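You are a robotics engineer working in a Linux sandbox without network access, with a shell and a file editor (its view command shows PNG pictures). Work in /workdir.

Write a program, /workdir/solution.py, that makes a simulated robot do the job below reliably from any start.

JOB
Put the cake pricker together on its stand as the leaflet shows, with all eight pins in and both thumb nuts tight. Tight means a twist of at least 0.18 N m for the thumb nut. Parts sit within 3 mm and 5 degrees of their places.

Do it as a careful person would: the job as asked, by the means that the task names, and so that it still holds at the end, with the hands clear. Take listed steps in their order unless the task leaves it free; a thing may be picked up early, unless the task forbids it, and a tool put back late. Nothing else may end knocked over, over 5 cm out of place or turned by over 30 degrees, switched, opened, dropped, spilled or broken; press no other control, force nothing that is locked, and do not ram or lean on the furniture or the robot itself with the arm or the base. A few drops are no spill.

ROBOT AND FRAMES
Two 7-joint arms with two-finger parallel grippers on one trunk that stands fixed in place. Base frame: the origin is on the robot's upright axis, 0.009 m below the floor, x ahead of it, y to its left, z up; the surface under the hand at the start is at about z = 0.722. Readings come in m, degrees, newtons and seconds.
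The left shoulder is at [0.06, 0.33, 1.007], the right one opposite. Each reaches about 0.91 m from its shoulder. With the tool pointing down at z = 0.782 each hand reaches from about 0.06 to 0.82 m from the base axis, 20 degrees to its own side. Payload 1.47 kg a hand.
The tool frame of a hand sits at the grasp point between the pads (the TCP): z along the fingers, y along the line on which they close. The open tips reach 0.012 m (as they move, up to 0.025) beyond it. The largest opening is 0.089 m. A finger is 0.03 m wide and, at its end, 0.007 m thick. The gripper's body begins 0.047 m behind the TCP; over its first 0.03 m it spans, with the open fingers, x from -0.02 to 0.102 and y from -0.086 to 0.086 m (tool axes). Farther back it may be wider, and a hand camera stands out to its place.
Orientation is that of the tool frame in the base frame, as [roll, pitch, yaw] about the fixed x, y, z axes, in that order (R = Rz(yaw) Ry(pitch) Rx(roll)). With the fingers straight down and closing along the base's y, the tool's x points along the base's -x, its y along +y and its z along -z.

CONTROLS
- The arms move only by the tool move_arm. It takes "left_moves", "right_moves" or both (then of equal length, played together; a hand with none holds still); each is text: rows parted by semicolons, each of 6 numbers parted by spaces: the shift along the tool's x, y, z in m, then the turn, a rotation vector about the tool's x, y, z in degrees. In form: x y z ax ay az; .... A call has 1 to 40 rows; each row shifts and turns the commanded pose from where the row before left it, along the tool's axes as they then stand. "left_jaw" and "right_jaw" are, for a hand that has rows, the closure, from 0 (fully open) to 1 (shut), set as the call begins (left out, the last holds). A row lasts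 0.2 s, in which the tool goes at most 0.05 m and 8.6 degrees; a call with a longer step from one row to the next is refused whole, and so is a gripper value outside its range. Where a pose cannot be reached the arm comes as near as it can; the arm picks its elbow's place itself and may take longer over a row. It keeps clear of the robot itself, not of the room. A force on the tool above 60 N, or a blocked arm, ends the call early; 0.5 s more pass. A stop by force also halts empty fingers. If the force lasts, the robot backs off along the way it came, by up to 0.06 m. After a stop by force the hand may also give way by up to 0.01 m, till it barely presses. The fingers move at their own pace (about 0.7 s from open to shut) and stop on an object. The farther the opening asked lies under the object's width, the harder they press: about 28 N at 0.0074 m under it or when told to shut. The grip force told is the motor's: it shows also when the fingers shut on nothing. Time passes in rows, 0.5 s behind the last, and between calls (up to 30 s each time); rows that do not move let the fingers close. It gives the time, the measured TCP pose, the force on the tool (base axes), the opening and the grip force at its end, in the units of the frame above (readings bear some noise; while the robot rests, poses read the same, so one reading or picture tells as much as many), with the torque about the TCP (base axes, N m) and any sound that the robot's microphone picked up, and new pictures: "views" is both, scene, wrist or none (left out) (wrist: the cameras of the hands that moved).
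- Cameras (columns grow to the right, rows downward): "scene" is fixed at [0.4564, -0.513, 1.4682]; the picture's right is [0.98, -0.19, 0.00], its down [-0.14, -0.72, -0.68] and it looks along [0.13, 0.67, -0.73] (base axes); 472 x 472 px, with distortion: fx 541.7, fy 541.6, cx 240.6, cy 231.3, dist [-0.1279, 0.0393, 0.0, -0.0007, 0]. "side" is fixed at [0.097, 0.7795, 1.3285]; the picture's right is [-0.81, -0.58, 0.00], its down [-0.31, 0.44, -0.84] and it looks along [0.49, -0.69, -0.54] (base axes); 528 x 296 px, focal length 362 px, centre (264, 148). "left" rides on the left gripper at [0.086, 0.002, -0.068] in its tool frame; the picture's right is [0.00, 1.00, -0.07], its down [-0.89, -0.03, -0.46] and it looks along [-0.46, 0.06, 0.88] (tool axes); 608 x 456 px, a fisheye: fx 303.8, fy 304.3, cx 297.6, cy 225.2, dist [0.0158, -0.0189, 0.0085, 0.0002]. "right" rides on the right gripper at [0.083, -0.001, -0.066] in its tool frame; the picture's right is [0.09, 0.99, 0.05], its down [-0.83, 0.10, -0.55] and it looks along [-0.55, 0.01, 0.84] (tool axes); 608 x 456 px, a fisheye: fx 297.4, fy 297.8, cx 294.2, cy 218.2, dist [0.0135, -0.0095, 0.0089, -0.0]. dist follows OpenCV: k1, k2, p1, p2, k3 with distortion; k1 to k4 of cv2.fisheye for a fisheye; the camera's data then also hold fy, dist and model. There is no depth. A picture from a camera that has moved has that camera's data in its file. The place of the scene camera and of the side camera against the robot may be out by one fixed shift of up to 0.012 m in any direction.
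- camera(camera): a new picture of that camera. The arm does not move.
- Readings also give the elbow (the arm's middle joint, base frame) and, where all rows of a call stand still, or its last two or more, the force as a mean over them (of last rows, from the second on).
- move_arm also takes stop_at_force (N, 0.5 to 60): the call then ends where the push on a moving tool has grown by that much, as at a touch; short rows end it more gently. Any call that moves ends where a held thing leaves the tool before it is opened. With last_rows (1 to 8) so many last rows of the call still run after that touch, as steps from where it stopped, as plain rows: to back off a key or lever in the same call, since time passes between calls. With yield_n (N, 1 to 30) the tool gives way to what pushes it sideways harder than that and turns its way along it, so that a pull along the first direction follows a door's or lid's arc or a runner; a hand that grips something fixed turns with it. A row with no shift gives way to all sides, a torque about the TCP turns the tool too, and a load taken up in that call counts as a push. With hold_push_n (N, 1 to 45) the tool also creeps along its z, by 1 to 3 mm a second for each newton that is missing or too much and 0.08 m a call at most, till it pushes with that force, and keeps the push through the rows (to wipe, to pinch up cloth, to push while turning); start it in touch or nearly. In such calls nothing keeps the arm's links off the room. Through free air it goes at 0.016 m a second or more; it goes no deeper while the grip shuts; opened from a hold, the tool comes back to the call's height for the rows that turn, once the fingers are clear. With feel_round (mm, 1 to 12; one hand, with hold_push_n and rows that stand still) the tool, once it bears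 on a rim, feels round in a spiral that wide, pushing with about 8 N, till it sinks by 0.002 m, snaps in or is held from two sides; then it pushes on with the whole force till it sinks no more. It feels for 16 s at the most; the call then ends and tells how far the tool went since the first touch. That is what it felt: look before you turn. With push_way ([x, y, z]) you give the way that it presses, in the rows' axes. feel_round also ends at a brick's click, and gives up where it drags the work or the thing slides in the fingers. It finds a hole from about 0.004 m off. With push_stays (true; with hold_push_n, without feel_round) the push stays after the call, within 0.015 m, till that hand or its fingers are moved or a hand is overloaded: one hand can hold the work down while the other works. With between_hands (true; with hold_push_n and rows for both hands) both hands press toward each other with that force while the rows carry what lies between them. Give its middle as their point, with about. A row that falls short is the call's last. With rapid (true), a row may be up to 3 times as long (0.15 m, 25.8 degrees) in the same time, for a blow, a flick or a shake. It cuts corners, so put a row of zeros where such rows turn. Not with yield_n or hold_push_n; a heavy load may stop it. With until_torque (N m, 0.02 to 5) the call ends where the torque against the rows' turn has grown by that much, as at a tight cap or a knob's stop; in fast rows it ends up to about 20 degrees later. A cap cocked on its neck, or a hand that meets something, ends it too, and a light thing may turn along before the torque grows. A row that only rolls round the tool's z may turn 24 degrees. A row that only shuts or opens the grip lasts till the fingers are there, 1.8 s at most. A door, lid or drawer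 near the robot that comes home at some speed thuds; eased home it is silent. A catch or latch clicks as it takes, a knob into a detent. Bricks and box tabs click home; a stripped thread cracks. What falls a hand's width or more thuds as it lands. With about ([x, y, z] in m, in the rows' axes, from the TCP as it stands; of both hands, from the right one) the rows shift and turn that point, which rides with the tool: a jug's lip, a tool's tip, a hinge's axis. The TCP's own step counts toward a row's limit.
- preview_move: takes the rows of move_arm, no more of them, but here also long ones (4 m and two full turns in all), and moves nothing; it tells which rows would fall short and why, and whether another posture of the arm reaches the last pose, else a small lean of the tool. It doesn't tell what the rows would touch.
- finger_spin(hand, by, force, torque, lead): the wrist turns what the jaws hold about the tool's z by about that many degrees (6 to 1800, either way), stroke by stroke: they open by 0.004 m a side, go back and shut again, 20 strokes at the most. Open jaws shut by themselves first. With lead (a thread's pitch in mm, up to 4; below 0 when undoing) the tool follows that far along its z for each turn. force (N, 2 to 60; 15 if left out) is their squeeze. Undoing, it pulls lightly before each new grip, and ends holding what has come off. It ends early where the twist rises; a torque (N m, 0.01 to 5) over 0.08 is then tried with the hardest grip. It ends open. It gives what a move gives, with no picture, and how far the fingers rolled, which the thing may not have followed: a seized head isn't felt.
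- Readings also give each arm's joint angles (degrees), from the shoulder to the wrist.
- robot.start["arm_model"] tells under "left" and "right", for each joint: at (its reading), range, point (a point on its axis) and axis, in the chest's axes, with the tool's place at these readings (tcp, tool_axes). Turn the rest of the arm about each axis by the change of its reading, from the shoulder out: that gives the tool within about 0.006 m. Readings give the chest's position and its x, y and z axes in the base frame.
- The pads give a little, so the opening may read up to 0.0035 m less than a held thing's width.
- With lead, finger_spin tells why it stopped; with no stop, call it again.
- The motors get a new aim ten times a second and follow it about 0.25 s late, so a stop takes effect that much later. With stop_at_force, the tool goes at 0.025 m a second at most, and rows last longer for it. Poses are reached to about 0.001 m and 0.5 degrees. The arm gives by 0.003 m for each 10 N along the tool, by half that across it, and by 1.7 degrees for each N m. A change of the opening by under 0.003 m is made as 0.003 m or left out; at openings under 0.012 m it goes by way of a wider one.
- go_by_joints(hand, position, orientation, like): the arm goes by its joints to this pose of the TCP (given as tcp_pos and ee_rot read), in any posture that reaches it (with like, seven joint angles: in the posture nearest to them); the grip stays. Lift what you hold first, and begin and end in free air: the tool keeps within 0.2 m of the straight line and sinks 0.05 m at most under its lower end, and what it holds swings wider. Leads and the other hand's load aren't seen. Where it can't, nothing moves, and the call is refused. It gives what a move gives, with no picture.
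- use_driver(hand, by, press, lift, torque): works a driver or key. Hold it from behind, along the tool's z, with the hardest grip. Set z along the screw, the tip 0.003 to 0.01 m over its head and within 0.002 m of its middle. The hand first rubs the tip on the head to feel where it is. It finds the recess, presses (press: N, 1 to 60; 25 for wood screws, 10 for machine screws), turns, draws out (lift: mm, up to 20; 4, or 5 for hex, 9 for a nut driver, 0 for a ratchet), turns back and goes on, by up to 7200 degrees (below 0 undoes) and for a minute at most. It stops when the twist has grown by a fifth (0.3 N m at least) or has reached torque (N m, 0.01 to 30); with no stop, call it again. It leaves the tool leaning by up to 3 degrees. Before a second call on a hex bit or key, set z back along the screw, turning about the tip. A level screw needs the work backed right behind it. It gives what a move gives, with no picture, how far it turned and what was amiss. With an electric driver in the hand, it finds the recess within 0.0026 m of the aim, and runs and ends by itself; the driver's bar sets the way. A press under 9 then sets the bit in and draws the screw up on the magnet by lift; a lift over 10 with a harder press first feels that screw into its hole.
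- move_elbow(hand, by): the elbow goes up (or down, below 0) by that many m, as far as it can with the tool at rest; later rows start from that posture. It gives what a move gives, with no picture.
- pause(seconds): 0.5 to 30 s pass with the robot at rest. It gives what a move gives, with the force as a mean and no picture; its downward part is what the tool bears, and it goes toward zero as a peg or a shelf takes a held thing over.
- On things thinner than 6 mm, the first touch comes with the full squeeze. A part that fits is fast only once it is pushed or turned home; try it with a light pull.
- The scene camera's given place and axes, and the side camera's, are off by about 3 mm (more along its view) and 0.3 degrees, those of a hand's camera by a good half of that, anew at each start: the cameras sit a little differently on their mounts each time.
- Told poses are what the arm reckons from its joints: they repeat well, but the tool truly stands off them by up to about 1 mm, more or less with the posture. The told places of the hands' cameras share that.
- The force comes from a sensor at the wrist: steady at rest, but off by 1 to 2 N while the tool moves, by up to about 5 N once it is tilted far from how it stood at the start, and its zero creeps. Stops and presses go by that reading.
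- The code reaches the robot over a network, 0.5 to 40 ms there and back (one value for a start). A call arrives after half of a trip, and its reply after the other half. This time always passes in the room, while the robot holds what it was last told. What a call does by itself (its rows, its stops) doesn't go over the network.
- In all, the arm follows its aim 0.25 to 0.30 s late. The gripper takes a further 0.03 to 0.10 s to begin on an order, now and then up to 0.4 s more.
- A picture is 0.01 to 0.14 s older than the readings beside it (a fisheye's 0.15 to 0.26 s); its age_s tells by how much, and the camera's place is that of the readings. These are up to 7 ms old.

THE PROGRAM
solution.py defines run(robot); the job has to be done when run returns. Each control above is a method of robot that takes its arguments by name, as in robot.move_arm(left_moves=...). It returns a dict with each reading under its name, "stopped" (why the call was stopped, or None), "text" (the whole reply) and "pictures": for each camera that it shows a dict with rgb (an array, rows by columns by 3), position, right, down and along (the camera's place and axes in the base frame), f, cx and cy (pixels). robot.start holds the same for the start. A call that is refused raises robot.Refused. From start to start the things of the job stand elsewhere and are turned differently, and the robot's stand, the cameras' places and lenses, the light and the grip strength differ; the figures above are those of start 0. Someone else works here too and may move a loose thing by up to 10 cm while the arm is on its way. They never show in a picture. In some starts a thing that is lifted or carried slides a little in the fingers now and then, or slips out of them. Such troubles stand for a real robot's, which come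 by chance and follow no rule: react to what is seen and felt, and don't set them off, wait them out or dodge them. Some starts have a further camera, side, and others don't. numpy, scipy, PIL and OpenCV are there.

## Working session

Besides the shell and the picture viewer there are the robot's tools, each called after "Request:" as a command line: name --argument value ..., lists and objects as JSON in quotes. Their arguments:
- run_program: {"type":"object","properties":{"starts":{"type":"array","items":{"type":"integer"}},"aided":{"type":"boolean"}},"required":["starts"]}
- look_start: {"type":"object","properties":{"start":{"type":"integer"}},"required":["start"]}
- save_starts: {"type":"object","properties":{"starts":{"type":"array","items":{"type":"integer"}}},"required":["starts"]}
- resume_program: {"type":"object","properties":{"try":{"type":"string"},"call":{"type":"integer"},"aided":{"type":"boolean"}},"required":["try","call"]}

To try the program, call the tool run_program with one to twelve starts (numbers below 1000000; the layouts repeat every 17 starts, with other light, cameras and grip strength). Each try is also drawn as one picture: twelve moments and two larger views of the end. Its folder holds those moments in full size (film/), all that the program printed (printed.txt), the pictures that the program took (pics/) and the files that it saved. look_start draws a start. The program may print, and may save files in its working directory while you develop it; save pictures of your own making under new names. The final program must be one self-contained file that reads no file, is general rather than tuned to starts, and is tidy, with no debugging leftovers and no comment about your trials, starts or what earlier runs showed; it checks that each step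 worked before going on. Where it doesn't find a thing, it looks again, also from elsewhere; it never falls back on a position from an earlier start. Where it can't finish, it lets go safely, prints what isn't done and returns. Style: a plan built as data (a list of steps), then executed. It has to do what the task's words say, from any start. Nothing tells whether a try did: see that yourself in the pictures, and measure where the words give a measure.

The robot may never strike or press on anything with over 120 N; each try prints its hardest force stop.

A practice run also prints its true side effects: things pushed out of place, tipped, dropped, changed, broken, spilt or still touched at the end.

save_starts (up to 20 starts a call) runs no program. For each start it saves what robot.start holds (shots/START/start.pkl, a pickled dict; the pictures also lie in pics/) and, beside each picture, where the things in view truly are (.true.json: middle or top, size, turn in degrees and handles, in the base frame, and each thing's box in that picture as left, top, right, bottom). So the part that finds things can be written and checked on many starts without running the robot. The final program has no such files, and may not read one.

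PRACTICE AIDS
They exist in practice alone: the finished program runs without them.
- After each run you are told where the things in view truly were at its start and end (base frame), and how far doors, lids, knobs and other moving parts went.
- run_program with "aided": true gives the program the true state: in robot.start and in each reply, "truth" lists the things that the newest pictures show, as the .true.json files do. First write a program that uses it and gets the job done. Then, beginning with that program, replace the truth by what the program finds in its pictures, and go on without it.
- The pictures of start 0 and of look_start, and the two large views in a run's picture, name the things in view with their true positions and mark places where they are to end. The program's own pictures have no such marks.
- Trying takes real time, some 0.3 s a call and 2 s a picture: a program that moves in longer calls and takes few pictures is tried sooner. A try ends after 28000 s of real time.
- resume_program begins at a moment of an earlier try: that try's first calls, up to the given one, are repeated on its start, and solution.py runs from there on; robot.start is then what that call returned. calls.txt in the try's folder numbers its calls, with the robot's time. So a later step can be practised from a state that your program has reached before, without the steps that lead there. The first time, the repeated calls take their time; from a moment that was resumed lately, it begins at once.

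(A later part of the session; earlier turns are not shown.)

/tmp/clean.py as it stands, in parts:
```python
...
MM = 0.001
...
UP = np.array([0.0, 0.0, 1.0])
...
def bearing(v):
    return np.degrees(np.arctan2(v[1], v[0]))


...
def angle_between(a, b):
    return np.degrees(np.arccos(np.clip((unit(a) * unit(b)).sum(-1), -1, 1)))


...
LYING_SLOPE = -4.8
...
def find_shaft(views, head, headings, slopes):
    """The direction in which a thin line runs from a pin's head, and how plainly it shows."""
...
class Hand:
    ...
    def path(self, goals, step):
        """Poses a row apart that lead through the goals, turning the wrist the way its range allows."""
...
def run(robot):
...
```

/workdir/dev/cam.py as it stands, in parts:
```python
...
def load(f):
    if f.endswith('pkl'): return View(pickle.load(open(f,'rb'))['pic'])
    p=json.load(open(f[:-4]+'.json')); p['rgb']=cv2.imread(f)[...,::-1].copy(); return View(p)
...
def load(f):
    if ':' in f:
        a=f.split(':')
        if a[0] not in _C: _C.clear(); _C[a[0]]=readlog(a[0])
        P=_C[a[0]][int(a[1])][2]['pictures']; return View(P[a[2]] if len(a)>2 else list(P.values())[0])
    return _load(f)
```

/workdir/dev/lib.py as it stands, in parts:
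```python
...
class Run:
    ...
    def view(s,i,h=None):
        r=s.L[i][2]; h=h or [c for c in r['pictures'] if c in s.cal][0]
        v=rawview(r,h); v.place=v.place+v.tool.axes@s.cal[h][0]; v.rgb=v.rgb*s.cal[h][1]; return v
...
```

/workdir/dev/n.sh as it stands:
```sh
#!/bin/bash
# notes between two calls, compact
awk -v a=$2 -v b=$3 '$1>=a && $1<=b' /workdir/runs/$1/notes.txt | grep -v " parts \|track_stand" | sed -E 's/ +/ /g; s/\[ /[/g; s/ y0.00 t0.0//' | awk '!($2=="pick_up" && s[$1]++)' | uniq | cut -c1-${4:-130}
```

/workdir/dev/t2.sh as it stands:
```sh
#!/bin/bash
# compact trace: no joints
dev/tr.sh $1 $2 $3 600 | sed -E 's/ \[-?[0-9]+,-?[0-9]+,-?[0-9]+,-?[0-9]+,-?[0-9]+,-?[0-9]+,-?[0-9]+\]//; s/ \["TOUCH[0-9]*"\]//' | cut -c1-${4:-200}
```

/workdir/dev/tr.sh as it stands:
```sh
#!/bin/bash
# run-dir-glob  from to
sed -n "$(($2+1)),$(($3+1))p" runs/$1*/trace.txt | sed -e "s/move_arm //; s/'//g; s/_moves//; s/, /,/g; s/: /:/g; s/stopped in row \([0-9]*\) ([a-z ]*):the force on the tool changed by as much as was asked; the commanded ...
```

View /tmp/m.png

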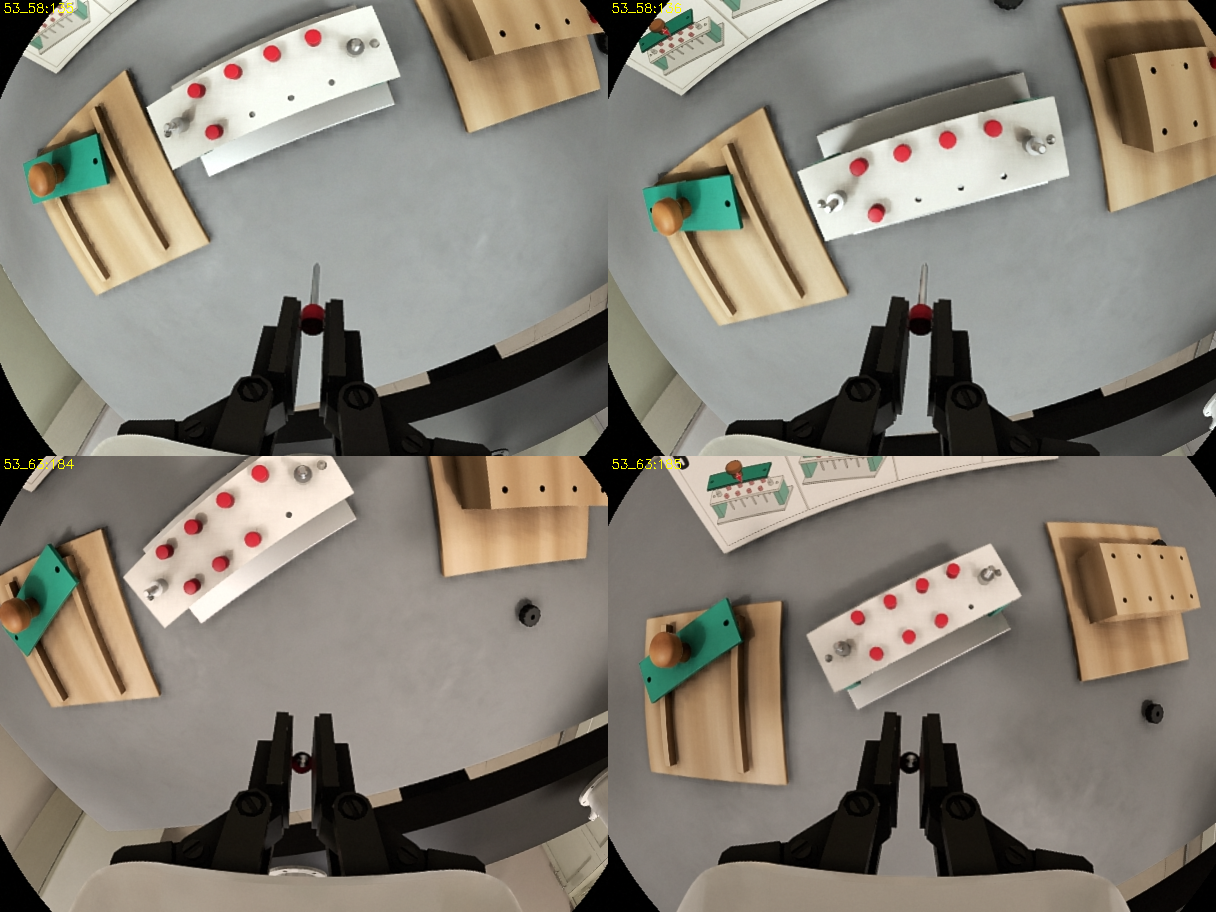

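```bash
cd /workdir; cat > dev/ps.py <<'EOF'
import sys,glob,re,subprocess,os
import numpy as np
rows=[]
for b in sys.argv[1:]:
  for d in sorted(glob.glob(f'/workdir/runs/{b}_*')):
    n=os.path.basename(d)
    if not os.path.exists(d+'/notes.txt'): continue
    tr=subprocess.run(['dev/t2.sh',n,'0','2000','200'],capture_output=True,text=True,cwd='/workdir').stdout.splitlines()
    tr={int(l.split()[0]):l for l in tr if l and l.split()[0].isdigit()}
    for l in open(d+'/notes.txt'):
        m=re.match(r'\s*(\d+) point lean\s*(\S+) ->\s*(\S+) side\s*(\S+) q(\S+)',l)
        if not m: continue
        c=int(m[1]); k=c; pos=[]; z=[]
        while k in tr and k<c+70:
            k+=1
            t=tr.get(k,'')
            if 'saf:2.5' in t:
                p=eval(re.search(r'\[[-\d.,]+\]',t)[0]); r=eval(re.findall(r'\[[-\d.,]+\]',t)[1])
                if not pos: z0=eval(re.search(r'\[[-\d.,]+\]',tr[k-1])[0])[2]-0.011
                pos.append(p)
            if 'saf:3' in t or (pos and ',V' in t): break
        if not pos: continue
        pos=np.array(pos); a=np.radians(r[2]); dd=(pos[-1]-pos[0])*1000
        off=(dd[0]*np.cos(a)+dd[1]*np.sin(a), -dd[0]*np.sin(a)+dd[1]*np.cos(a))
        rows.append((n,c,float(m[2]),float(m[3]),float(m[4]),float(m[5]),len(pos),off,(pos[0,2]-z0)*1000))
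import collections
print(sorted(collections.Counter(r[6] for r in rows).items()))
for r in rows:
    if r[6]>2 or (abs(r[2]-r[3])>2.3 and r[5]>1.1): print(r[0],r[1],'lean',r[2],r[3],'side',r[4],'q',r[5],'n',r[6],'off %.1f %.1f'%r[7],'dz %.1f'%r[8])
EOF
python3 dev/ps.py 047 051 053; grep -n "def find_point" -A32 src/30_find.py; grep -n "def search_pattern" -A10 src/*.py
```

```text
[]
245:def find_point(view, pin):
246-    """A pin in the fingers, tilted about its head to where its shaft is seen to end, and how plainly that shows."""
247-    head, size = view.project(pin.place), view.pixel_size(pin.place)
248-    ways = unit(box(range(-400, 401, 6), range(-300, 301, 6), (-1000,))) @ pin.axes.T
249-    ends = view.project(pin.place + ways * (HEAD_HEIGHT / 2 + SHAFT_LENGTH) * pin.size[2])
250-    ground = np.percentile(sample(view.grey, ends), 70)
251-    fingers = cv2.morphologyEx(((view.grey < 0.42 * ground) | (view.red > 0)).astype(np.uint8), cv2.MORPH_OPEN, disc(5))
252-    clear = cv2.dilate(fingers, np.ones((7, 7), np.uint8)) == 0
253-    grey = np.where(clear, view.grey, ground).astype(np.uint8)
254-    thin = cv2.GaussianBlur(np.abs(view.grey - cv2.medianBlur(grey, 21)) * clear / ground, (9, 1), 1.6)
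255-    thin /= thin + 0.05
256-    before, beyond = (sample(thin, ends + unit(ends - head) * side * np.arange(0.5, 7)[:, None, None]).mean(0)
257-                      for side in (-1, 1))
258-    root = head + unit(ends - head) * HEAD_WIDTH / size
259-    shaft = np.sort(sample(thin, np.linspace(ends, root, 12)), axis=0)[:4].mean(0)
260-    score = (before - beyond + shaft) * (norm(ends - head) * size > 1.1 * HEAD_WIDTH)
261-    return pin.turned(turn_onto(-pin.axes[:, 2], ways[score.argmax()])), score.max()
262-
263-
264-def find_nuts(views, height, size):
265-    """The thumb nuts on surfaces near a height, best first, with origins in their upper faces."""
266-    found, tried = [], []
267-    for view, level in itertools.product(views, DARKNESS):
268-        px, spread = view.blobs("dark", 60, level)
269-        places = view.on_plane(px, UP * (height + 10 * MM))
270-        ranges = norm(places - view.place)
271-        for place in places[(np.abs(spread * ranges / size[0] - 14 * MM) < 5 * MM) & (ranges < 0.6)]:
272-            if any(norm((place - other) * FLAT) < apart for other, apart in tried):
273-                continue
274-            guess = Pose(place + UP * 5 * MM, None, size)
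275-            pose, _ = fit_outline(NUT, guess, views, freedom(0.01, 0.006), 6 * MM)
276-            shares = sorted(fit_outline(NUT, pose, [v], freedom(0.5 * MM), 2 * MM)[1] for v in views)
277-            tried.append((place, 2 * MM))
src/00_head.py:143:def search_pattern(pitch, length, breadth):
src/00_head.py-144-    """Level offsets on a honeycomb within an ellipse of these half axes (mm), likeliest first."""
src/00_head.py-145-    grid = np.array([(i + j % 2 / 2, j * 0.87, 0) for i in range(-9, 10) for j in range(-9, 10)]) * pitch
src/00_head.py-146-    spread = np.hypot(grid[:, 0] / length, grid[:, 1] / breadth)
src/00_head.py-147-    order = np.argsort(spread, kind="stable")
src/00_head.py-148-    return grid[order][spread[order] <= 1] * MM
src/00_head.py-149-
src/00_head.py-150-
```

```bash
cd /workdir; grep -m3 "point" runs/053_start58/notes.txt; sed -i "s/(\\\\d+) point lean\\\\s\*(\\\\S+) ->\\\\s\*(\\\\S+) side\\\\s\*(\\\\S+) q/(\\\\d+)\\\\s+point\\\\s+lean\\\\s*(\\\\S+)\\\\s+->\\\\s*(\\\\S+)\\\\s+side\\\\s*(\\\\S+)\\\\s+q/" dev/ps.py; grep -n "re.match" dev/ps.py; python3 dev/ps.py 047 051 053
```

```text
29    point lean 0.0 -> -0.6 side 0.0 q1.40
46    point lean 16.0 -> 15.8 side 1.4 q1.45
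62    point lean 0.0 -> -0.2 side -0.7 q1.43
11:        m=re.match(r'\s*(\d+)\s+point\s+lean\s*(\S+)\s+->\s*(\S+)\s+side\s*(\S+)\s+q(\S+)',l)
[(1, 192), (2, 9), (3, 15), (4, 1), (6, 1), (9, 1), (12, 1), (13, 1), (19, 1), (24, 1), (25, 1)]
047_start15 56 lean 20.0 21.2 side 0.5 q 1.56 n 3 off 2.1 0.5 dz 2.0
047_start16 31 lean 16.0 18.3 side -7.5 q 1.37 n 3 off 1.1 -0.7 dz 0.5
047_start16 135 lean 0.0 -0.3 side 0.6 q 1.5 n 6 off 0.3 -1.9 dz 1.6
047_start34 82 lean 12.0 9.0 side -0.4 q 1.51 n 1 off 0.0 0.0 dz -6.0
047_start36 96 lean 0.0 0.6 side 1.3 q 1.45 n 3 off 1.9 0.2 dz -5.7
047_start37 40 lean 12.0 9.3 side 2.8 q 1.38 n 3 off 0.6 0.9 dz 0.5
047_start38 161 lean 4.0 3.2 side 0.2 q 1.46 n 19 off 3.5 1.7 dz 0.1
047_start39 43 lean -0.0 -2.7 side -0.2 q 1.49 n 3 off 2.1 -1.2 dz 0.6
047_start40 86 lean 0.0 -2.7 side 0.1 q 1.42 n 3 off 1.9 1.1 dz -1.2
051_start41 101 lean 4.0 3.9 side 0.0 q 1.5 n 3 off 2.5 0.4 dz 0.2
051_start42 199 lean 4.0 5.1 side 0.5 q 1.48 n 3 off 1.4 -0.3 dz -2.0
051_start43 48 lean 28.0 22.8 side -0.4 q 1.4 n 1 off 0.0 0.0 dz -6.1
051_start44 108 lean 0.0 -2.4 side 1.3 q 1.49 n 13 off 2.5 0.6 dz -0.3
051_start45 46 lean 16.0 22.3 side 0.1 q 1.33 n 1 off 0.0 0.0 dz -7.0
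051_start47 32 lean -0.1 3.9 side -3.0 q 1.48 n 1 off 0.0 0.0 dz -5.3
051_start47 46 lean -0.0 -2.5 side 0.9 q 1.47 n 1 off 0.0 0.0 dz -5.8
051_start47 100 lean 4.0 4.3 side 0.6 q 1.51 n 3 off 2.4 -0.0 dz -1.0
051_start47 117 lean 4.0 3.5 side 2.4 q 1.44 n 9 off 3.6 0.0 dz 1.3
051_start50 41 lean 16.0 20.0 side -3.4 q 1.27 n 2 off -1.3 1.2 dz 0.6
051_start50 136 lean -0.0 0.3 side 0.8 q 1.43 n 4 off -0.7 -2.1 dz -1.2
053_start52 127 lean 4.0 1.4 side 0.9 q 1.43 n 1 off 0.0 0.0 dz -5.1
053_start56 82 lean 0.0 -2.8 side 0.8 q 1.46 n 1 off 0.0 0.0 dz -5.2
053_start57 71 lean -0.0 -2.8 side 0.6 q 1.44 n 3 off 1.5 0.4 dz 1.4
053_start57 88 lean 4.0 3.8 side 0.7 q 1.41 n 3 off 1.7 -1.2 dz 0.1
053_start58 135 lean 4.0 0.8 side 0.1 q 1.4 n 24 off -4.0 -1.1 dz 2.1
053_start58 210 lean -37.2 -51.6 side -1.0 q 0.84 n 25 off 3.6 0.4 dz -2.9
053_start58 262 lean -37.2 -53.5 side -0.7 q 0.74 n 3 off 1.4 -0.4 dz -4.3
053_start58 279 lean 8.0 7.2 side -0.3 q 1.43 n 3 off 1.1 -0.3 dz 2.7
053_start58 299 lean 4.0 2.8 side 1.0 q 1.39 n 12 off 1.9 0.4 dz 1.6
053_start59 83 lean 4.0 6.7 side -0.2 q 1.36 n 1 off 0.0 0.0 dz -4.8
053_start61 124 lean 4.0 3.8 side 0.5 q 1.49 n 3 off 1.9 1.0 dz -1.2
053_start63 42 lean -0.0 -2.4 side 0.4 q 1.34 n 1 off 0.0 0.0 dz -5.1
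053_start63 82 lean 4.0 3.9 side 0.1 q 1.29 n 3 off 1.5 0.8 dz 1.5
```

```bash
cd /workdir; cat dev/mont.py | head -30; dev/n.sh 053_start63 160 186 160; dev/t2.sh 053_start63 176 183 200; dev/n.sh 053_start58 196 212 160; dev/t2.sh 053_start58 203 210 200
```

```text
import sys,cv2,numpy as np
from cam import load
out=sys.argv[1]; cols=int(sys.argv[2]); sc=float(sys.argv[3]); ims=[]
for f in sys.argv[4:]:
    im=cv2.imread(f) if f.endswith('png') else load(f).rgb[...,::-1].copy()
    im=cv2.resize(im,None,fx=sc,fy=sc,interpolation=cv2.INTER_CUBIC if sc>1 else cv2.INTER_AREA)
    cv2.putText(im,f[-24:],(3,12),0,0.42,(0,255,255),1)
    ims.append(im)
h=max(i.shape[0] for i in ims); w=max(i.shape[1] for i in ims)
M=np.zeros((h*((len(ims)+cols-1)//cols),w*cols,3),np.uint8)
for k,i in enumerate(ims): M[k//cols*h:k//cols*h+i.shape[0],k%cols*w:k%cols*w+i.shape[1]]=i
cv2.imwrite(out,M)
160 pick_up [421.5 311.7 709.1] y30.00 t85.2 d [-0.5 -0.5 -0.8] q1.00
163 pick_up [421.5 311.4 709.3] y30.00 t85.2 d [0.1 0. 0. ] q0.92
175 shaft [512.3 130.3 709.2] h33.0 s-4.8 q0.276
175 grasp c62 [512.3 130.3 709.2] y-147.00 t85.2 left h33 l48
177 pick_up [512.2 131.3 707. ] y-147.00 t85.2 d [-0.1 1. -2.2] q0.83
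180 pick_up [511.9 131.1 708.6] y-147.00 t85.2 d [-0.3 -0.2 0. ] q0.71
184 point lean -37.2 -> -43.6 side -5.4 q0.13
176 {left:19,left_jaw:0.764,V} 441.8 [0.4297,0.0774,0.8126] [179.7,-47.9,33.2] [0.2,0.3,0.1] [-0.04,0.04,-0.02] 0.0213 0.1  
177 {left:5,V} 443.3 [0.4795,0.1099,0.7591] [179.7,-47.8,33.2] [0.1,0.7,0.4] [-0.11,0.05,-0.06] 0.0213 0.1  
178 {left:3} 444.5 [0.4859,0.1146,0.7537] [179.7,-47.8,33.2] [-0.1,0.4,0.2] [-0.06,0.01,-0.05] 0.0213 0.1  
179 {left:13,saf:3} 447.7 [0.504,0.1263,0.7345] [179.6,-47.8,33.2] [0.2,0.4,0.1] [-0.07,0.04,-0.03] 0.0213 0.0  
180 {left:8,saf:3} 448.8 [0.504,0.1259,0.7316] [179.7,-47.8,33.2] [0.0,0.0,0.6] [-0.03,0.05,0.0] 0.0213 0.0 TOUCH3
181 {left:3} 449.9 [0.5052,0.1265,0.7316] [-179.9,-48.2,32.9] [-0.1,0.4,0.2] [-0.07,0.01,-0.05] 0.0213 0.1  
182 {left:3,left_jaw:1.0} 451.3 [0.5052,0.1265,0.7316] [-179.9,-48.2,32.9] [-0.1,0.6,0.3] [-0.09,0.02,-0.07] 0.0099 27.5  
183 {left:7} 453.2 [0.5048,0.1267,0.7884] [-179.9,-48.2,32.9] [0.1,0.4,0.0] [-0.05,0.03,-0.03] 0.0099 27.9  
196 stock True table 0.7111 [612.9 168.4 767.3] y92.58 t0.0 2 [[538, 203, 717]] 2
201 shaft [538.8 202.6 715.2] h-52.5 s-4.8 q0.777
201 grasp c52 [538.8 202.6 715.2] y127.50 t85.2 left h308 l48
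203 pick_up [539. 202.6 713.4] y127.50 t85.2 d [0.2 -0. -1.9] q0.88
206 pick_up [539.2 202.6 712.1] y127.50 t85.2 d [0.1 -0.2 0. ] q1.00
210 point lean -37.2 -> -51.6 side -1.0 q0.84
203 {left:4,V} 456.9 [0.5157,0.2328,0.7648] [179.8,-47.9,-52.4] [-0.5,-0.2,1.1] [0.11,0.06,0.06] 0.0204 0.1  
204 {left:3} 458.1 [0.5199,0.2274,0.7606] [179.8,-47.9,-52.3] [-0.1,-0.5,1.2] [0.14,0.09,0.06] 0.0204 0.0  
205 {left:13,saf:3} 461.3 [0.5333,0.2098,0.7405] [179.8,-47.9,-52.3] [-0.4,-0.1,1.7] [0.15,0.1,0.05] 0.0204 0.1  
206 {left:8,saf:3} 463.0 [0.5339,0.2097,0.7348] [179.8,-47.9,-52.3] [0.0,-0.4,2.1] [0.2,0.16,0.02] 0.0204 0.0 TOUCH6
207 {left:3} 464.2 [0.5339,0.2096,0.7348] [179.8,-47.9,-52.3] [0.1,-0.5,2.0] [0.21,0.15,0.03] 0.0204 0.0  
208 {left:3,left_jaw:1.0} 465.5 [0.5339,0.2096,0.7348] [179.8,-47.9,-52.3] [0.0,-0.6,2.1] [0.23,0.17,0.04] 0.0105 27.9  
209 {left:7} 467.5 [0.5334,0.2088,0.7935] [179.8,-47.9,-52.4] [0.0,-0.5,1.3] [0.16,0.12,0.03] 0.0105 28.1  
210 {left:16,V} 471.3 [0.5073,0.1621,0.9054] [-179.8,0.0,-20.6] [-0.1,0.0,0.5] [-0.01,-0.02,0.0] 0.0105 27.6  
```

```bash
cd /workdir; sed -n 250,305p src/60_steps.py; cat src/70_plan.py
```

```text
        return cheapest(options)

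    def pick_up(self, grasp):
        """Grip and lift a loose round part after feeling for the surface under it; gives its pose in the tool frame."""
        self.tried.append(grasp)
        kind, part, hand = grasp[:3]
        tool = grip_pose(grasp, part, 0)
        views = [self.go_and_look(hand, tool.backed(0.12), kind.opening), hand.look(tool.backed(0.04))]
        found = fit_outline(kind.shape, part, views, freedom(0.005, 0.002))[0]
        found, share = fit_outline(kind.shape, found, views[1:], freedom(0.002), 2 * MM)
        if share < 0.22:
            if not screened(part.place, hand.aim, self.obstacles_round(part, underside(kind, part)[2])):
                raise Setback(f"the {kind.name} is not where it was")
            found, views = part, []
        tool = grip_pose(grasp, found, 4 * MM)
        hand.move(tool.backed(0.03))
        if not hand.feel(tool, 3, 0.003):
            hand.feel(tool.raised(-0.01), 3)
        floor, heights = hand.pose.at(gripper_hull(kind.opening))[:, 2].min(), found.at(kind.outside)[:, 2]
        if floor > heights.max() - 3 * MM:
            raise Setback(f"the {hand.side} fingers met something on their way down")
        if abs(floor - heights.min()) < 4 * MM:
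            found = fit_outline(kind.shape, found.raised(floor - heights.min()), views[1:], freedom(0.005), 3 * MM)[0]
        rise = floor + 0.4 * MM - underside(kind, found)[2]
        hand.move(grip_pose(grasp, found, rise if kind is PIN_KIND else max(rise, kind.lift)))
        held = squared(found.carried(hand.aim, ORIGIN))
        hand.grip(kind.width * self.size[0], kind.name)
        hand.set_down_at = self.hold_at_rest(kind, hand, held)[1] or hand.aim
        self.lift_out(hand, held.at(SHAFT if kind is PIN_KIND else kind.outside))
        return held

    def lift_out(self, hand, outside):
        """Lift a gripped part (points in the tool frame); draw it out sideways first if it is under the plate."""
        x, y, z = self.stand.local(hand.aim.at(np.vstack([outside, gripper_hull(hand.width)]))).T
        side = np.sign(np.median(y))
        shift = (PLATE_WIDTH / 2 + 7 * MM - side * y)[(z < -3 * MM) & (np.abs(x) < 0.095)].max(initial=0)
        if shift > 0 and z[len(outside):].min() < -3 * MM and self.top is not STAND_LAYER:
            hand.move(hand.aim.raised(3 * MM))
            if hand.feel(hand.aim.shifted(self.stand.axes[:, 1] * side * shift), 10, 0.004):
                hand.release()
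                raise Setback("the part is caught under the plate")
        hand.move(hand.aim.raised(SHAFT_LENGTH * self.tall + 0.012), step=0.012)

    def inspect(self, kind, place):
        """The pose of a round part that has fallen or been laid down near a place; None if there is none."""
        views = self.look_round(place)
        middles = self.loose_heads(views) if kind is PIN_KIND else find_lumps(views)
        middles = [middle for middle in middles if norm((middle - place) * (1, 1, 4)) < 0.08]
        if not middles:
            return None
        middle = min(middles, key=lambda point: norm(point - place))
        if middle[2] < self.stand.place[2]:
            views = [view.without([self.home(PLATE_LAYER).at(PLATE.solids[0] * (1.02, 1.07, 1))]) for view in views]
        if kind is PIN_KIND:
            return find_pin(views, middle, self.table, self.size)
        return find_fallen_nut(views, middle, self.size)
# ---------------------------------------------------------------- the plan

Step = namedtuple("Step", "title action arguments", defaults=((),))
ATTEMPTS = 9


def make_plan():
    plan = [Step("find the parts", Job.survey),
            Step("put the pin plate on the stand", Job.mount, (PLATE_LAYER,))]
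    for row, holes in (("back", BACK_ROW), ("front", FRONT_ROW)):
        plan += [Step(f"put pin {n} into the {row} row", Job.insert_pin, (hole,)) for n, hole in enumerate(holes, 1)]
    plan.append(Step("see that all eight pins are in", Job.check_pins))
    plan.append(Step("put the cover on the pins", Job.mount, (COVER_LAYER,)))
    plan += [Step(f"screw on thumb nut {stud + 1}", Job.screw_on, (stud,)) for stud in range(len(STUDS))]
    plan += [Step(f"tighten thumb nut {stud + 1}", Job.tighten, (stud,)) for stud in range(len(STUDS))]
    return plan + [Step("take the hands clear", Job.clear_hands)]


def succeeds(title, action, *arguments):
    """Run an action; a setback, a refused call or a picture that cannot be read is told and counts as failure."""
    try:
        action(*arguments)
    except Exception as trouble:
        print(f"Could not {title}: {trouble}.")
        return False
    return True


def carry_out(job, step):
    """Try a step a few times, with empty hands and a new look over the table in between."""
    job.tried = []
    for job.attempt in range(ATTEMPTS):
        if job.attempt and step.action is not Job.survey:
            succeeds("find the parts again", job.survey)
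        if succeeds(step.title, step.action, job, *step.arguments):
            return True
        succeeds("let go", job.let_go)
    return False


def run(robot):
    job, plan = Job(robot), make_plan()
    for number, step in enumerate(plan):
        if not carry_out(job, step):
            succeeds("take the hands clear", job.clear_hands)
            print("Not done: " + "; ".join(step.title for step in plan[number:]) + ".")
            return
    print("The cake pricker is put together.")
```

```bash
cd /workdir/dev; python3 - <<'EOF'
import cv2,numpy as np
from cam import load
ims=[]
for f in ['53_63:176','53_63:177','53_63:184','53_63:185','53_58:203','53_58:210']:
    im=load(f).rgb[...,::-1]
    c=im[170:400,200:410]
    c=cv2.resize(c,None,fx=2,fy=2,interpolation=cv2.INTER_CUBIC).copy()
    cv2.putText(c,f,(3,12),0,0.42,(0,255,255),1); ims.append(c)
cv2.imwrite('/tmp/m.png',np.vstack([np.hstack(ims[:3]),np.hstack(ims[3:])]))
EOF
```

```text
Traceback (most recent call last):
  File "<stdin>", line 5, in <module>
  File "/workdir/dev/cam.py", line 41, in load
    if a[0] not in _C: _C.clear(); _C[a[0]]=readlog(a[0])
                                            ~~~~~~~^^^^^^
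  File "/workdir/dev/cam.py", line 30, in readlog
    if not d.startswith('runs'): d=glob.glob('runs/%03d_start%s'%(int(d.split('_')[0]),d.split('_')[1]) if '_' in d else f'runs/{int(d):03d}_*')[0]
                                   ~~~~~~~~~~~~~~~~~~~~~~~~~~~~~~~~~~~~~~~~~~~~~~~~~~~~~~~~~~~~~~~~~~~~~~~~~~~~~~~~~~~~~~~~~~~~~~~~~~~~~~~~~~~~~^^^
IndexError: list index out of range
```

View /tmp/m.png

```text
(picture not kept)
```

```bash
cd /workdir; cat > dev/cc.py <<'EOF'
import cv2,sys,numpy as np
from cam import load
ims=[]
for f in sys.argv[1:]:
    im=load(f).rgb[...,::-1]
    c=im[170:400,200:410]
    c=cv2.resize(c,None,fx=2,fy=2,interpolation=cv2.INTER_CUBIC).copy()
    cv2.putText(c,f,(3,12),0,0.42,(0,255,255),1); ims.append(c)
while len(ims)%3: ims.append(ims[0]*0)
cv2.imwrite('/tmp/m.png',np.vstack([np.hstack(ims[i:i+3]) for i in range(0,len(ims),3)]))
EOF
python3 dev/cc.py 53_63:176 53_63:177 53_63:184 53_63:185 53_58:203 53_58:210
```

```text
(no output)
```

View /tmp/m.png

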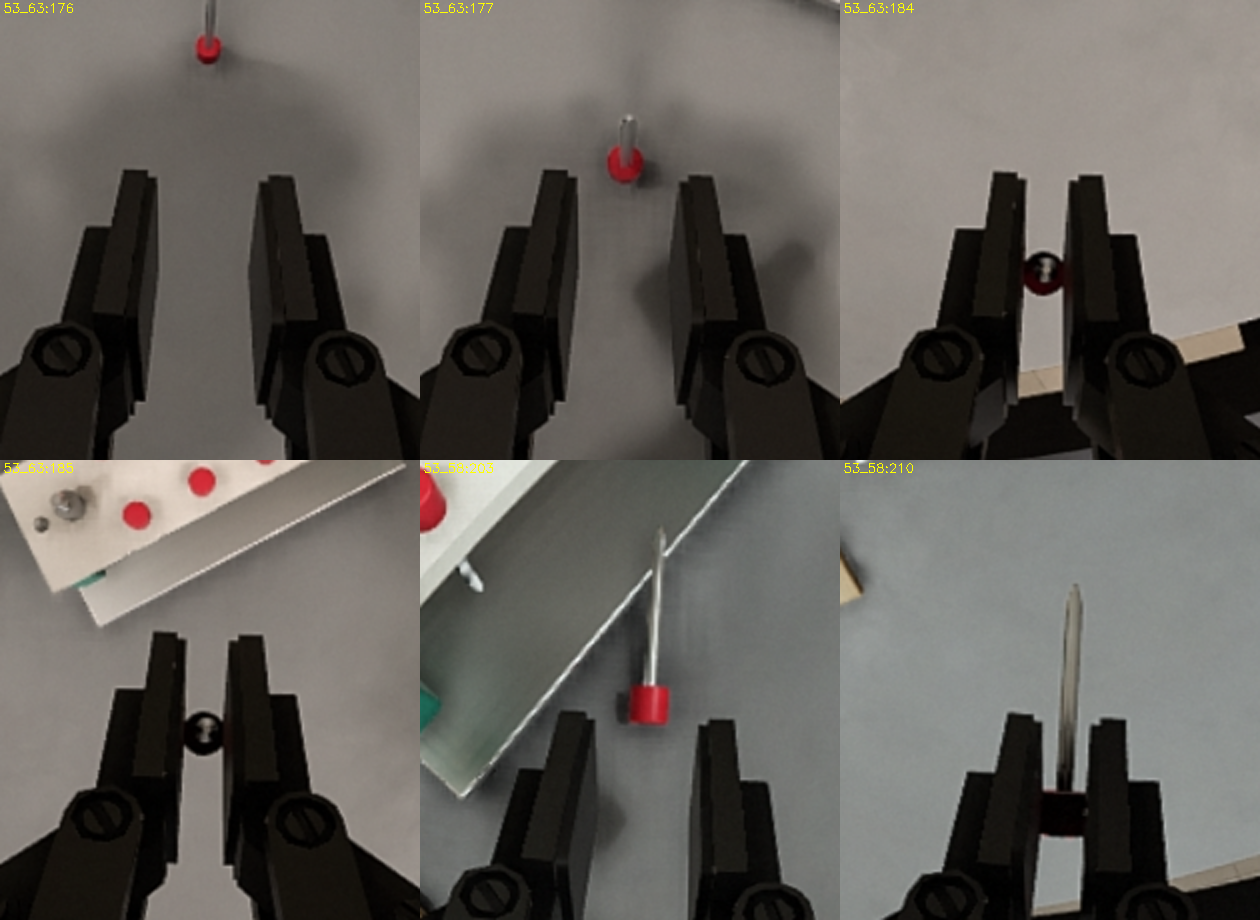

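```bash
cd /workdir; grep -n "^def " src/30_find.py; sed -n '/^def shaft_/,/^def find_point/p' src/30_find.py | head -80; sed -n '/^def find_pin/,/^def find_point/p' src/30_find.py;  grep -n "def lies" -A4 src/*.py; grep -h "point *lean *-[2-9][0-9]" runs/*/notes.txt | awk '{print $4,$6,$NF}' | tr '\n' ';'
```

```text
6:def crossings(views, colour, least, most, level=0.0):
33:def find_heads(views):
37:def find_lumps(views):
42:def match_pattern(points, pattern, stretch, limit):
66:def find_stand(views, height, size, free):
84:def rolls(free):
89:def flipped(pose, shape):
94:def right_side_out(views, pose, shape, bareness):
100:def cover_bareness(view, cover):
106:def find_cover(views, height, size, free):
124:def near_face(view, plate):
129:def plate_bareness(view, plate):
137:def plate_marks(view, place):
145:def plate_rim(view, pose):
155:def match_holes(view, marks, pose, limit):
162:def fit_plate(guess, views, free, doubt=6 * MM):
183:def match_grid(points, length):
196:def find_plate(views, height, size, free):
216:def find_shaft(views, head, headings, slopes):
233:def find_pin(views, head, floor, size):
245:def find_point(view, pin):
264:def find_nuts(views, height, size):
285:def find_fallen_nut(views, middle, size):
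299:def shows_collar(views, nut):
309:def lies(part):
def find_pin(views, head, floor, size):
    """The pose of a pin whose head is at a point, with z from its point to its head; upright if no shaft shows."""
    headings = np.arange(0, 360, 1.5)
    steepest = np.degrees(np.arcsin(np.clip((head[2] - floor) / SHAFT_LENGTH, 0.1, 1)))
    way, score = find_shaft(views, head, headings, np.arange(LYING_SLOPE, -steepest, -2))
    if steepest > 80 and (score < 0.36 or angle_between(way, -UP) < 15):
        return Pose(head, None, size)
    lying_way, lying_score = find_shaft(views, head, headings, [LYING_SLOPE])
    way = way if score > 1.04 * lying_score and head[2] > floor + 9 * MM else lying_way
    return Pose(head, attitude(bearing(way), -angle_between(way, UP)), size)


def find_point(view, pin):
src/30_find.py:309:def lies(part):
src/30_find.py-310-    return 20 < part.tilt < 160
src/30_find.py-311-
src/30_find.py-312-
-68.9 -47.1 q0.58;-37.2 -48.3 q0.94;-53.2 -51.7 q0.86;-37.2 -51.6 q0.84;-37.2 -53.5 q0.74;-37.2 -43.6 q0.13;-53.2 -69.8 q0.80;
```

```bash
cd /workdir; cat dev/pinset.py; cat dev/cam.py; dev/n.sh 053_start63 140 176 160
```

```text
import sys; sys.path.insert(0,'/workdir/dev')
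from lib import *
SET=[('27_4',(9,10,11),(12,13),(600.7,165.8,798),-13),('27_4',(26,27,28),(29,30),(602,165,799),-15),('27_4',(44,45,46),(47,48),(603.6,160,799),-22),
('27_4',(63,64,65),(69,70),(601,158,796),-52),('27_4',(84,85,86),(87,88),(607,148,796),-81),('26_4',(9,10,11),(12,13),(600.6,165.7,799),-12),('26_4',(23,24,25),(28,29),(519,168,795),36),
('24_3',(10,11,12),(13,),(631,51,792),-86),('24_3',(24,25,26),(27,),(631,51,792),-86),('24_3',(38,39,40),(41,),(541,190,792),38),('24_3',(62,63,64),(65,),(578,137,792),-175),('25_3',(11,12,13),(14,15),(632,51,795),-86)]
def cases():
    last=None
    for n,a,b,h,t in SET:
        if n!=last: R=Run(n); last=n
        yield n,[R.view(i) for i in a],[R.view(i) for i in b],np.array(h)*MM,t
import numpy as np, cv2, pickle, json
class View:
    def __init__(self, p):
        self.rgb=np.asarray(p['rgb'])
        self.pos=np.array(p['position'],float)
        u,_,vt=np.linalg.svd(np.array([p['right'],p['down'],p['along']],float).T)
        self.axes=u@vt
        self.f=np.array([p['f'],p.get('fy',p['f'])],float); self.c=np.array([p['cx'],p['cy']],float)
        self.fish=p.get('model')=='fisheye'; self.k=np.array(p.get('dist',np.zeros(5)),float)
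    def project(self,P):
        q=(np.asarray(P,float)-self.pos)@self.axes; k=self.k
        if self.fish:
            r=np.hypot(q[...,0],q[...,1])+1e-12; t=np.arctan2(r,q[...,2]); t2=t*t
            return q[...,:2]*(t*(1+t2*(k[0]+t2*(k[1]+t2*(k[2]+t2*k[3]))))/r)[...,None]*self.f+self.c
        x=q[...,0]/q[...,2]; y=q[...,1]/q[...,2]; r2=x*x+y*y; g=1+r2*(k[0]+r2*(k[1]+r2*k[4]))
        return np.stack([x*g+2*k[2]*x*y+k[3]*(r2+2*x*x),y*g+k[2]*(r2+2*y*y)+2*k[3]*x*y],-1)*self.f+self.c
    def rays(self,px):
        m=(np.asarray(px,float)-self.c)/self.f; k=self.k
        d=np.hypot(m[...,0],m[...,1])+1e-12; t=d.copy()
        for _ in range(8):
            t2=t*t; t=d/(1+t2*(k[0]+t2*(k[1]+t2*(k[2]+t2*k[3]))))
        return np.concatenate([m*(np.sin(t)/d)[...,None],np.cos(t)[...,None]],-1)@self.axes.T
    def at(self,px,z):
        r=self.rays(px); return self.pos+r*((z-self.pos[2])/r[...,2])[...,None]
def load(f):
    if f.endswith('pkl'): return View(pickle.load(open(f,'rb'))['pic'])
    p=json.load(open(f[:-4]+'.json')); p['rgb']=cv2.imread(f)[...,::-1].copy(); return View(p)
def readlog(d):
    import glob
    if not d.startswith('runs'): d=glob.glob('runs/%03d_start%s'%(int(d.split('_')[0]),d.split('_')[1]) if '_' in d else f'runs/{int(d):03d}_*')[0]
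    out=[]; f=open(d+'/log.pkl','rb')
    while True:
        try: n,a,r=pickle.load(f)
        except EOFError: return out
        for p in r['pictures'].values(): p['rgb']=cv2.imdecode(p['rgb'],1)
        out.append((n,a,r))
_load=load; _C={}
def load(f):
    if ':' in f:
        a=f.split(':')
        if a[0] not in _C: _C.clear(); _C[a[0]]=readlog(a[0])
        P=_C[a[0]][int(a[1])][2]['pictures']; return View(P[a[2]] if len(a)>2 else list(P.values())[0])
    return _load(f)
145 stock False table 0.7062 [631. 159. 761.] y103.13 t0.0 0 [] 2
153 stock True table 0.7062 [630.9 159.1 760.8] y103.11 t0.0 0 [[422, 313, 710]] 2
158 shaft [422. 312.2 709.9] h-150.0 s-4.8 q0.324
158 grasp c84 [422. 312.2 709.9] y30.00 t85.2 left h230 l48
158 grasp c3 [422. 312.2 709.9] y30.00 t85.2 left h30 l0
160 pick_up [421.5 311.7 709.1] y30.00 t85.2 d [-0.5 -0.5 -0.8] q1.00
163 pick_up [421.5 311.4 709.3] y30.00 t85.2 d [0.1 0. 0. ] q0.92
175 shaft [512.3 130.3 709.2] h33.0 s-4.8 q0.276
175 grasp c62 [512.3 130.3 709.2] y-147.00 t85.2 left h33 l48
```

```bash
cd /workdir; sed -n 214,232p src/30_find.py; cat dev/lib.py; grep -H " shaft " runs/0[3-5]*/notes.txt | sed -E 's/runs\///; s/\/notes.txt:/ /; s/ +/ /g' | cut -c1-80
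```

```text
def find_shaft(views, head, headings, slopes):
    """The direction in which a thin line runs from a pin's head, and how plainly it shows."""
    ways = np.array([toward(a) * np.cos(np.radians(b)) + UP * np.sin(np.radians(b)) for a in headings for b in slopes])
    points = head + ways[:, None] * np.geomspace(8, 47, 20)[:, None] * MM
    total, count = np.zeros(len(ways)), 6
    for view in views:
        px, size = view.project(points), view.pixel_size(head)
        across = unit((px[:, -1] - px[:, 0])[:, ::-1] * (1, -1))
        steps = np.array([-2.4, -1.1, 0, 1.1, 2.4]) * MM / size + (-1, 0, 0, 0, 1)
        level = np.log(sample(view.grey, px[:, :, None] + across[:, None, None] * steps[:, None]) + 20)
        left, right = level[..., 1:4] - level[..., :1], level[..., 1:4] - level[..., 4:]
        ridge = np.sqrt(np.clip(left * right, 0, 4 * np.minimum(left ** 2, right ** 2))).mean(2)
        shown = view.is_free(px) & (norm(px - view.project(head)) * size > 0.7 * HEAD_WIDTH)
        total, count = total + (ridge / (ridge + 0.06) * shown).sum(1), count + shown.sum(1)
    return ways[(total / count).argmax()], (total / count).max()


import sys,glob,pickle,json,time
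sys.path.insert(0,'/workdir/dev')
from cam import readlog
exec(compile(''.join(open(f).read() for f in sorted(glob.glob('/workdir/src/*.py'))),'/workdir/solution.py','exec'))
np.set_printoptions(precision=2,suppress=True,linewidth=170)
def rawview(r,h): return View(r['pictures'][h],Pose(r[h+'_tcp_pos'],Rotation.from_euler('xyz',r[h+'_ee_rot'],degrees=True).as_matrix()),r[h+'_width'])
class Run:
    def __init__(s,name):
        s.L=readlog(name); s.cal={}
        for h in('left','right'):
            vs=[rawview(r,h) for _,_,r in s.L if h in r['pictures'] and r.get(h+'_width',0)>0.088][:4]
            if vs: s.cal[h]=(mount_error(vs),colour_gains(vs))
    def view(s,i,h=None):
        r=s.L[i][2]; h=h or [c for c in r['pictures'] if c in s.cal][0]
        v=rawview(r,h); v.place=v.place+v.tool.axes@s.cal[h][0]; v.rgb=v.rgb*s.cal[h][1]; return v
def truth(s,name):
    th={}
    for k in (s%17,s%17+17,s%17+34):
        for f in glob.glob(f'/workdir/shots/{k}/pics/*.true.json'):
            for t in json.load(open(f))['things']:
                if t['name']==name and all(norm(np.subtract(c,t['centre']))>0.004 for c in th): th[tuple(t['centre'])]=t
    return list(th.values())
def scales(s):
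    t=truth(s,'pricker stand')[0]; p=truth(s,'pricker pin')[0]
    return np.array([t['size'][0]/0.188]*2+[(t['size'][2]+p['size'][2])/0.129]),t['foot_top_z'][0]
def draw(v,items=(),K=2):
    im=cv2.resize(np.clip(v.rgb[...,::-1],0,255).astype(np.uint8),None,fx=K,fy=K,interpolation=cv2.INTER_CUBIC)
    for px,c in items:
        for p in np.atleast_2d(px): cv2.circle(im,tuple(int(a) for a in (p+.5)*K),1,c,-1)
    return im
class Done(BaseException): pass
class Replay:
    class Refused(Exception): pass
    def __init__(s,name,upto=10**9): s.L=readlog(name); s.start=s.L[0][2]; s.n=0; s.upto=min(upto,len(s.L)-1)
    def __getattr__(s,name):
        def call(**a):
            if s.n>=s.upto: raise Done()
            s.n+=1; n,args,r=s.L[s.n]
            if n!=name or set(a)!=set(args): print('diverged at',s.n,name,list(a),n,list(args)); raise Done()
            if r.get('refused'): raise s.Refused(r['text'])
            return r
        return call
039_start18 100 shaft [ 637.2 -123.6 761.1] h-16.5 s-38.8 q0.257
039_start18 167 shaft [543.3 134.2 704.7] h114.0 s-6.8 q0.742
039_start18 167 shaft [543.3 134.2 704.7] h114.0 s-4.8 q0.738
039_start25 45 shaft [ 585.3 -188.2 767.4] h72.0 s-6.8 q0.748
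039_start25 45 shaft [ 585.3 -188.2 767.4] h73.5 s-4.8 q0.748
039_start25 120 shaft [524.1 -45.1 772. ] h-108.0 s-20.8 q0.467
039_start25 120 shaft [524.1 -45.1 772. ] h-103.5 s-4.8 q0.378
039_start25 276 shaft [615. 101.8 767. ] h6.0 s-6.8 q0.484
039_start25 276 shaft [615. 101.8 767. ] h4.5 s-4.8 q0.471
039_start25 434 shaft [651.4 142.1 826.4] h-55.5 s-38.8 q0.313
039_start25 491 shaft [615.1 167.5 826.2] h-12.0 s-76.8 q0.231
039_start26 79 shaft [ 601.3 -284. 851.7] h-24.0 s-78.8 q0.554
039_start26 171 shaft [678.8 170.5 803. ] h163.5 s-16.8 q0.766
039_start26 171 shaft [678.8 170.5 803. ] h160.5 s-4.8 q0.705
039_start26 201 shaft [ 609. -250.6 852.8] h-7.5 s-86.8 q0.501
039_start26 234 shaft [ 559.6 -217.8 801.5] h144.0 s-14.8 q0.818
039_start26 234 shaft [ 559.6 -217.8 801.5] h147.0 s-4.8 q0.766
039_start26 268 shaft [688.8 169.5 801.6] h123.0 s-16.8 q0.748
039_start26 268 shaft [688.8 169.5 801.6] h123.0 s-4.8 q0.631
039_start26 308 shaft [ 548.3 -216.6 799.2] h142.5 s-12.8 q0.818
039_start26 308 shaft [ 548.3 -216.6 799.2] h144.0 s-4.8 q0.776
039_start26 339 shaft [688.6 169.3 801.3] h123.0 s-16.8 q0.744
039_start26 339 shaft [688.6 169.3 801.3] h126.0 s-4.8 q0.611
039_start26 382 shaft [ 542.4 -216.1 791.2] h141.0 s-4.8 q0.781
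039_start26 382 shaft [ 542.4 -216.1 791.2] h141.0 s-4.8 q0.781
039_start26 413 shaft [688.9 169.6 801.4] h123.0 s-16.8 q0.750
039_start26 413 shaft [688.9 169.6 801.4] h123.0 s-4.8 q0.621
039_start26 440 shaft [ 540.6 -213.3 792.1] h127.5 s-4.8 q0.780
039_start26 440 shaft [ 540.6 -213.3 792.1] h127.5 s-4.8 q0.780
039_start27 69 shaft [786. 153.2 714.2] h-91.5 s-4.8 q0.807
039_start27 69 shaft [786. 153.2 714.2] h-91.5 s-4.8 q0.807
039_start27 142 shaft [587.7 201.4 713.6] h-57.0 s-4.8 q0.655
039_start27 142 shaft [587.7 201.4 713.6] h-57.0 s-4.8 q0.655
039_start27 245 shaft [633.5 144. 778.3] h6.0 s-84.8 q0.224
039_start27 274 shaft [567. 158.6 713.5] h-163.5 s-4.8 q0.786
039_start27 274 shaft [567. 158.6 713.5] h-163.5 s-4.8 q0.786
039_start27 291 shaft [524.7 178.9 713.6] h36.0 s-4.8 q0.750
039_start27 291 shaft [524.7 178.9 713.6] h36.0 s-4.8 q0.750
039_start27 386 shaft [615.5 194.7 723.2] h153.0 s-14.8 q0.765
039_start27 386 shaft [615.5 194.7 723.2] h151.5 s-4.8 q0.602
042_start22 91 shaft [632.5 49.3 762.9] h-31.5 s-76.8 q0.215
042_start22 123 shaft [630. 86. 762.2] h-27.0 s-74.8 q0.228
042_start22 170 shaft [627.7 123.4 762.2] h-22.5 s-72.8 q0.194
042_start22 190 shaft [681.7 15.2 762.8] h-57.0 s-36.8 q0.241
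045_start27 64 shaft [538. 122.5 713.4] h94.5 s-4.8 q0.809
045_start27 64 shaft [538. 122.5 713.4] h94.5 s-4.8 q0.809
047_start38 56 shaft [ 586.4 -181.3 804.2] h13.5 s-14.8 q0.450
047_start38 56 shaft [ 586.4 -181.3 804.2] h10.5 s-4.8 q0.403
047_start38 85 shaft [ 586.2 -181. 803.7] h12.0 s-14.8 q0.434
047_start38 85 shaft [ 586.2 -181. 803.7] h16.5 s-4.8 q0.383
047_start38 266 shaft [ 586.4 -181.2 804.1] h13.5 s-10.8 q0.458
047_start38 266 shaft [ 586.4 -181.2 804.1] h12.0 s-4.8 q0.440
047_start38 296 shaft [ 663.3 -148.8 854.8] h-19.5 s-66.8 q0.229
047_start38 321 shaft [ 586.2 -181.2 804. ] h12.0 s-12.8 q0.511
047_start38 321 shaft [ 586.2 -181.2 804. ] h12.0 s-4.8 q0.475
047_start38 350 shaft [ 586.2 -181.1 804.2] h12.0 s-14.8 q0.473
047_start38 350 shaft [ 586.2 -181.1 804.2] h12.0 s-4.8 q0.429
047_start38 380 shaft [ 586.1 -181.3 804.8] h12.0 s-14.8 q0.469
047_start38 380 shaft [ 586.1 -181.3 804.8] h12.0 s-4.8 q0.433
047_start38 419 shaft [ 586.3 -181.2 804.4] h12.0 s-14.8 q0.431
047_start38 419 shaft [ 586.3 -181.2 804.4] h12.0 s-4.8 q0.400
047_start38 438 shaft [526.5 168.6 796.2] h34.5 s-4.8 q0.771
047_start38 438 shaft [526.5 168.6 796.2] h34.5 s-4.8 q0.771
051_start42 99 shaft [605. 132.2 769.5] h55.5 s-14.8 q0.748
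051_start42 99 shaft [605. 132.2 769.5] h63.0 s-4.8 q0.719
051_start42 141 shaft [606.2 133.5 769.6] h63.0 s-8.8 q0.772
051_start42 141 shaft [606.2 133.5 769.6] h66.0 s-4.8 q0.756
051_start42 160 shaft [509.5 138.4 762.1] h31.5 s-6.8 q0.686
051_start42 160 shaft [509.5 138.4 762.1] h31.5 s-4.8 q0.676
051_start42 177 shaft [505.9 144.9 762.8] h30.0 s-6.8 q0.671
051_start42 177 shaft [505.9 144.9 762.8] h30.0 s-4.8 q0.667
051_start44 42 shaft [472.7 249. 713.8] h117.0 s-6.8 q0.705
051_start44 42 shaft [472.7 249. 713.8] h117.0 s-4.8 q0.700
053_start55 72 shaft [600.8 -70.1 853.9] h-43.5 s-46.8 q0.190
053_start58 110 shaft [498.1 56.2 714.3] h105.0 s-4.8 q0.798
053_start58 110 shaft [498.1 56.2 714.3] h105.0 s-4.8 q0.798
053_start58 201 shaft [538.8 202.6 715.2] h-52.5 s-4.8 q0.777
053_start58 201 shaft [538.8 202.6 715.2] h-52.5 s-4.8 q0.777
053_start60 75 shaft [ 629.2 -239.2 853.6] h-63.0 s-46.8 q0.235
053_start60 182 shaft [473.4 132.3 792.6] h121.5 s-4.8 q0.783
053_start60 182 shaft [473.4 132.3 792.6] h121.5 s-4.8 q0.783
053_start63 158 shaft [422. 312.2 709.9] h-150.0 s-4.8 q0.324
053_start63 158 shaft [422. 312.2 709.9] h-150.0 s-4.8 q0.324
053_start63 175 shaft [512.3 130.3 709.2] h33.0 s-4.8 q0.276
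053_start63 175 shaft [512.3 130.3 709.2] h33.0 s-4.8 q0.276
053_start63 204 shaft [541.7 64.9 712.4] h-126.0 s-6.8 q0.783
053_start63 204 shaft [541.7 64.9 712.4] h-126.0 s-4.8 q0.781
053_start63 246 shaft [541.4 64.6 710.4] h-126.0 s-4.8 q0.784
053_start63 246 shaft [541.4 64.6 710.4] h-126.0 s-4.8 q0.784
```

```bash
cd /workdir; cat > dev/e9.py <<'EOF'
import sys,re; sys.path.insert(0,'/workdir/dev')
from lib import *
for d in sorted(glob.glob('runs/0[45]*/notes.txt'))+glob.glob('runs/039_start2[567]/notes.txt'):
    seen={}
    for l in open(d):
        m=re.match(r'\s*(\d+)\s+shaft\s+\[(.*?)\]',l)
        if m: seen.setdefault(int(m[1]),np.array(m[2].split(),float)*MM)
    if not seen: continue
    R=Run(d[:-10])
    for c,head in seen.items():
        idx=[i for i in range(c-6,c+1) if R.L[i][2]['pictures']][-4:]
        views=[R.view(i) for i in idx]
        a=find_shaft(views,head,np.arange(0,360,1.5),[LYING_SLOPE])
        up=find_shaft(views,head,np.arange(0,360,30),[87,90])
        r=find_shaft(views,head,bearing(a[0])+np.arange(-9,9.1,1.5),np.arange(LYING_SLOPE,16,3))
        print(d[5:-10],c,(head*1000).round(),'lying %.2f up %.2f rise %.2f at %.0f'%(a[1],up[1],r[1],90-angle_between(r[0],UP)))
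EOF
python3 dev/e9.py
```

```text
Traceback (most recent call last):
  File "/workdir/dev/e9.py", line 9, in <module>
    R=Run(d[:-10])
  File "/workdir/dev/lib.py", line 9, in __init__
    s.L=readlog(name); s.cal={}
        ~~~~~~~^^^^^^
  File "/workdir/dev/cam.py", line 31, in readlog
    out=[]; f=open(d+'/log.pkl','rb')
              ~~~~^^^^^^^^^^^^^^^^^^^
FileNotFoundError: [Errno 2] No such file or directory: 'runs/042_start22/log.pkl'
```

```bash
cd /workdir; sed -i 's/    if not seen: continue/    if not seen or not glob.glob(d[:-10]+"\/log.pkl"): continue/' dev/e9.py; python3 dev/e9.py; df -h /workdir | tail -1
```

```text
053_start55 72 [601. -70. 854.] lying 0.13 up 0.07 rise 0.13 at -5
053_start58 110 [498.  56. 714.] lying 0.80 up 0.16 rise 0.80 at -5
053_start58 201 [539. 203. 715.] lying 0.78 up 0.12 rise 0.81 at 4
053_start60 75 [ 629. -239.  854.] lying 0.17 up 0.05 rise 0.17 at -5
053_start60 182 [473. 132. 793.] lying 0.78 up 0.06 rise 0.78 at -5
053_start63 158 [422. 312. 710.] lying 0.32 up 0.70 rise 0.32 at -5
053_start63 175 [512. 130. 709.] lying 0.28 up 0.58 rise 0.28 at -5
053_start63 204 [542.  65. 712.] lying 0.78 up 0.20 rise 0.78 at -5
053_start63 246 [541.  65. 710.] lying 0.78 up 0.22 rise 0.78 at -5
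/dev/vda        252G  3.4G   78G   5% /
```

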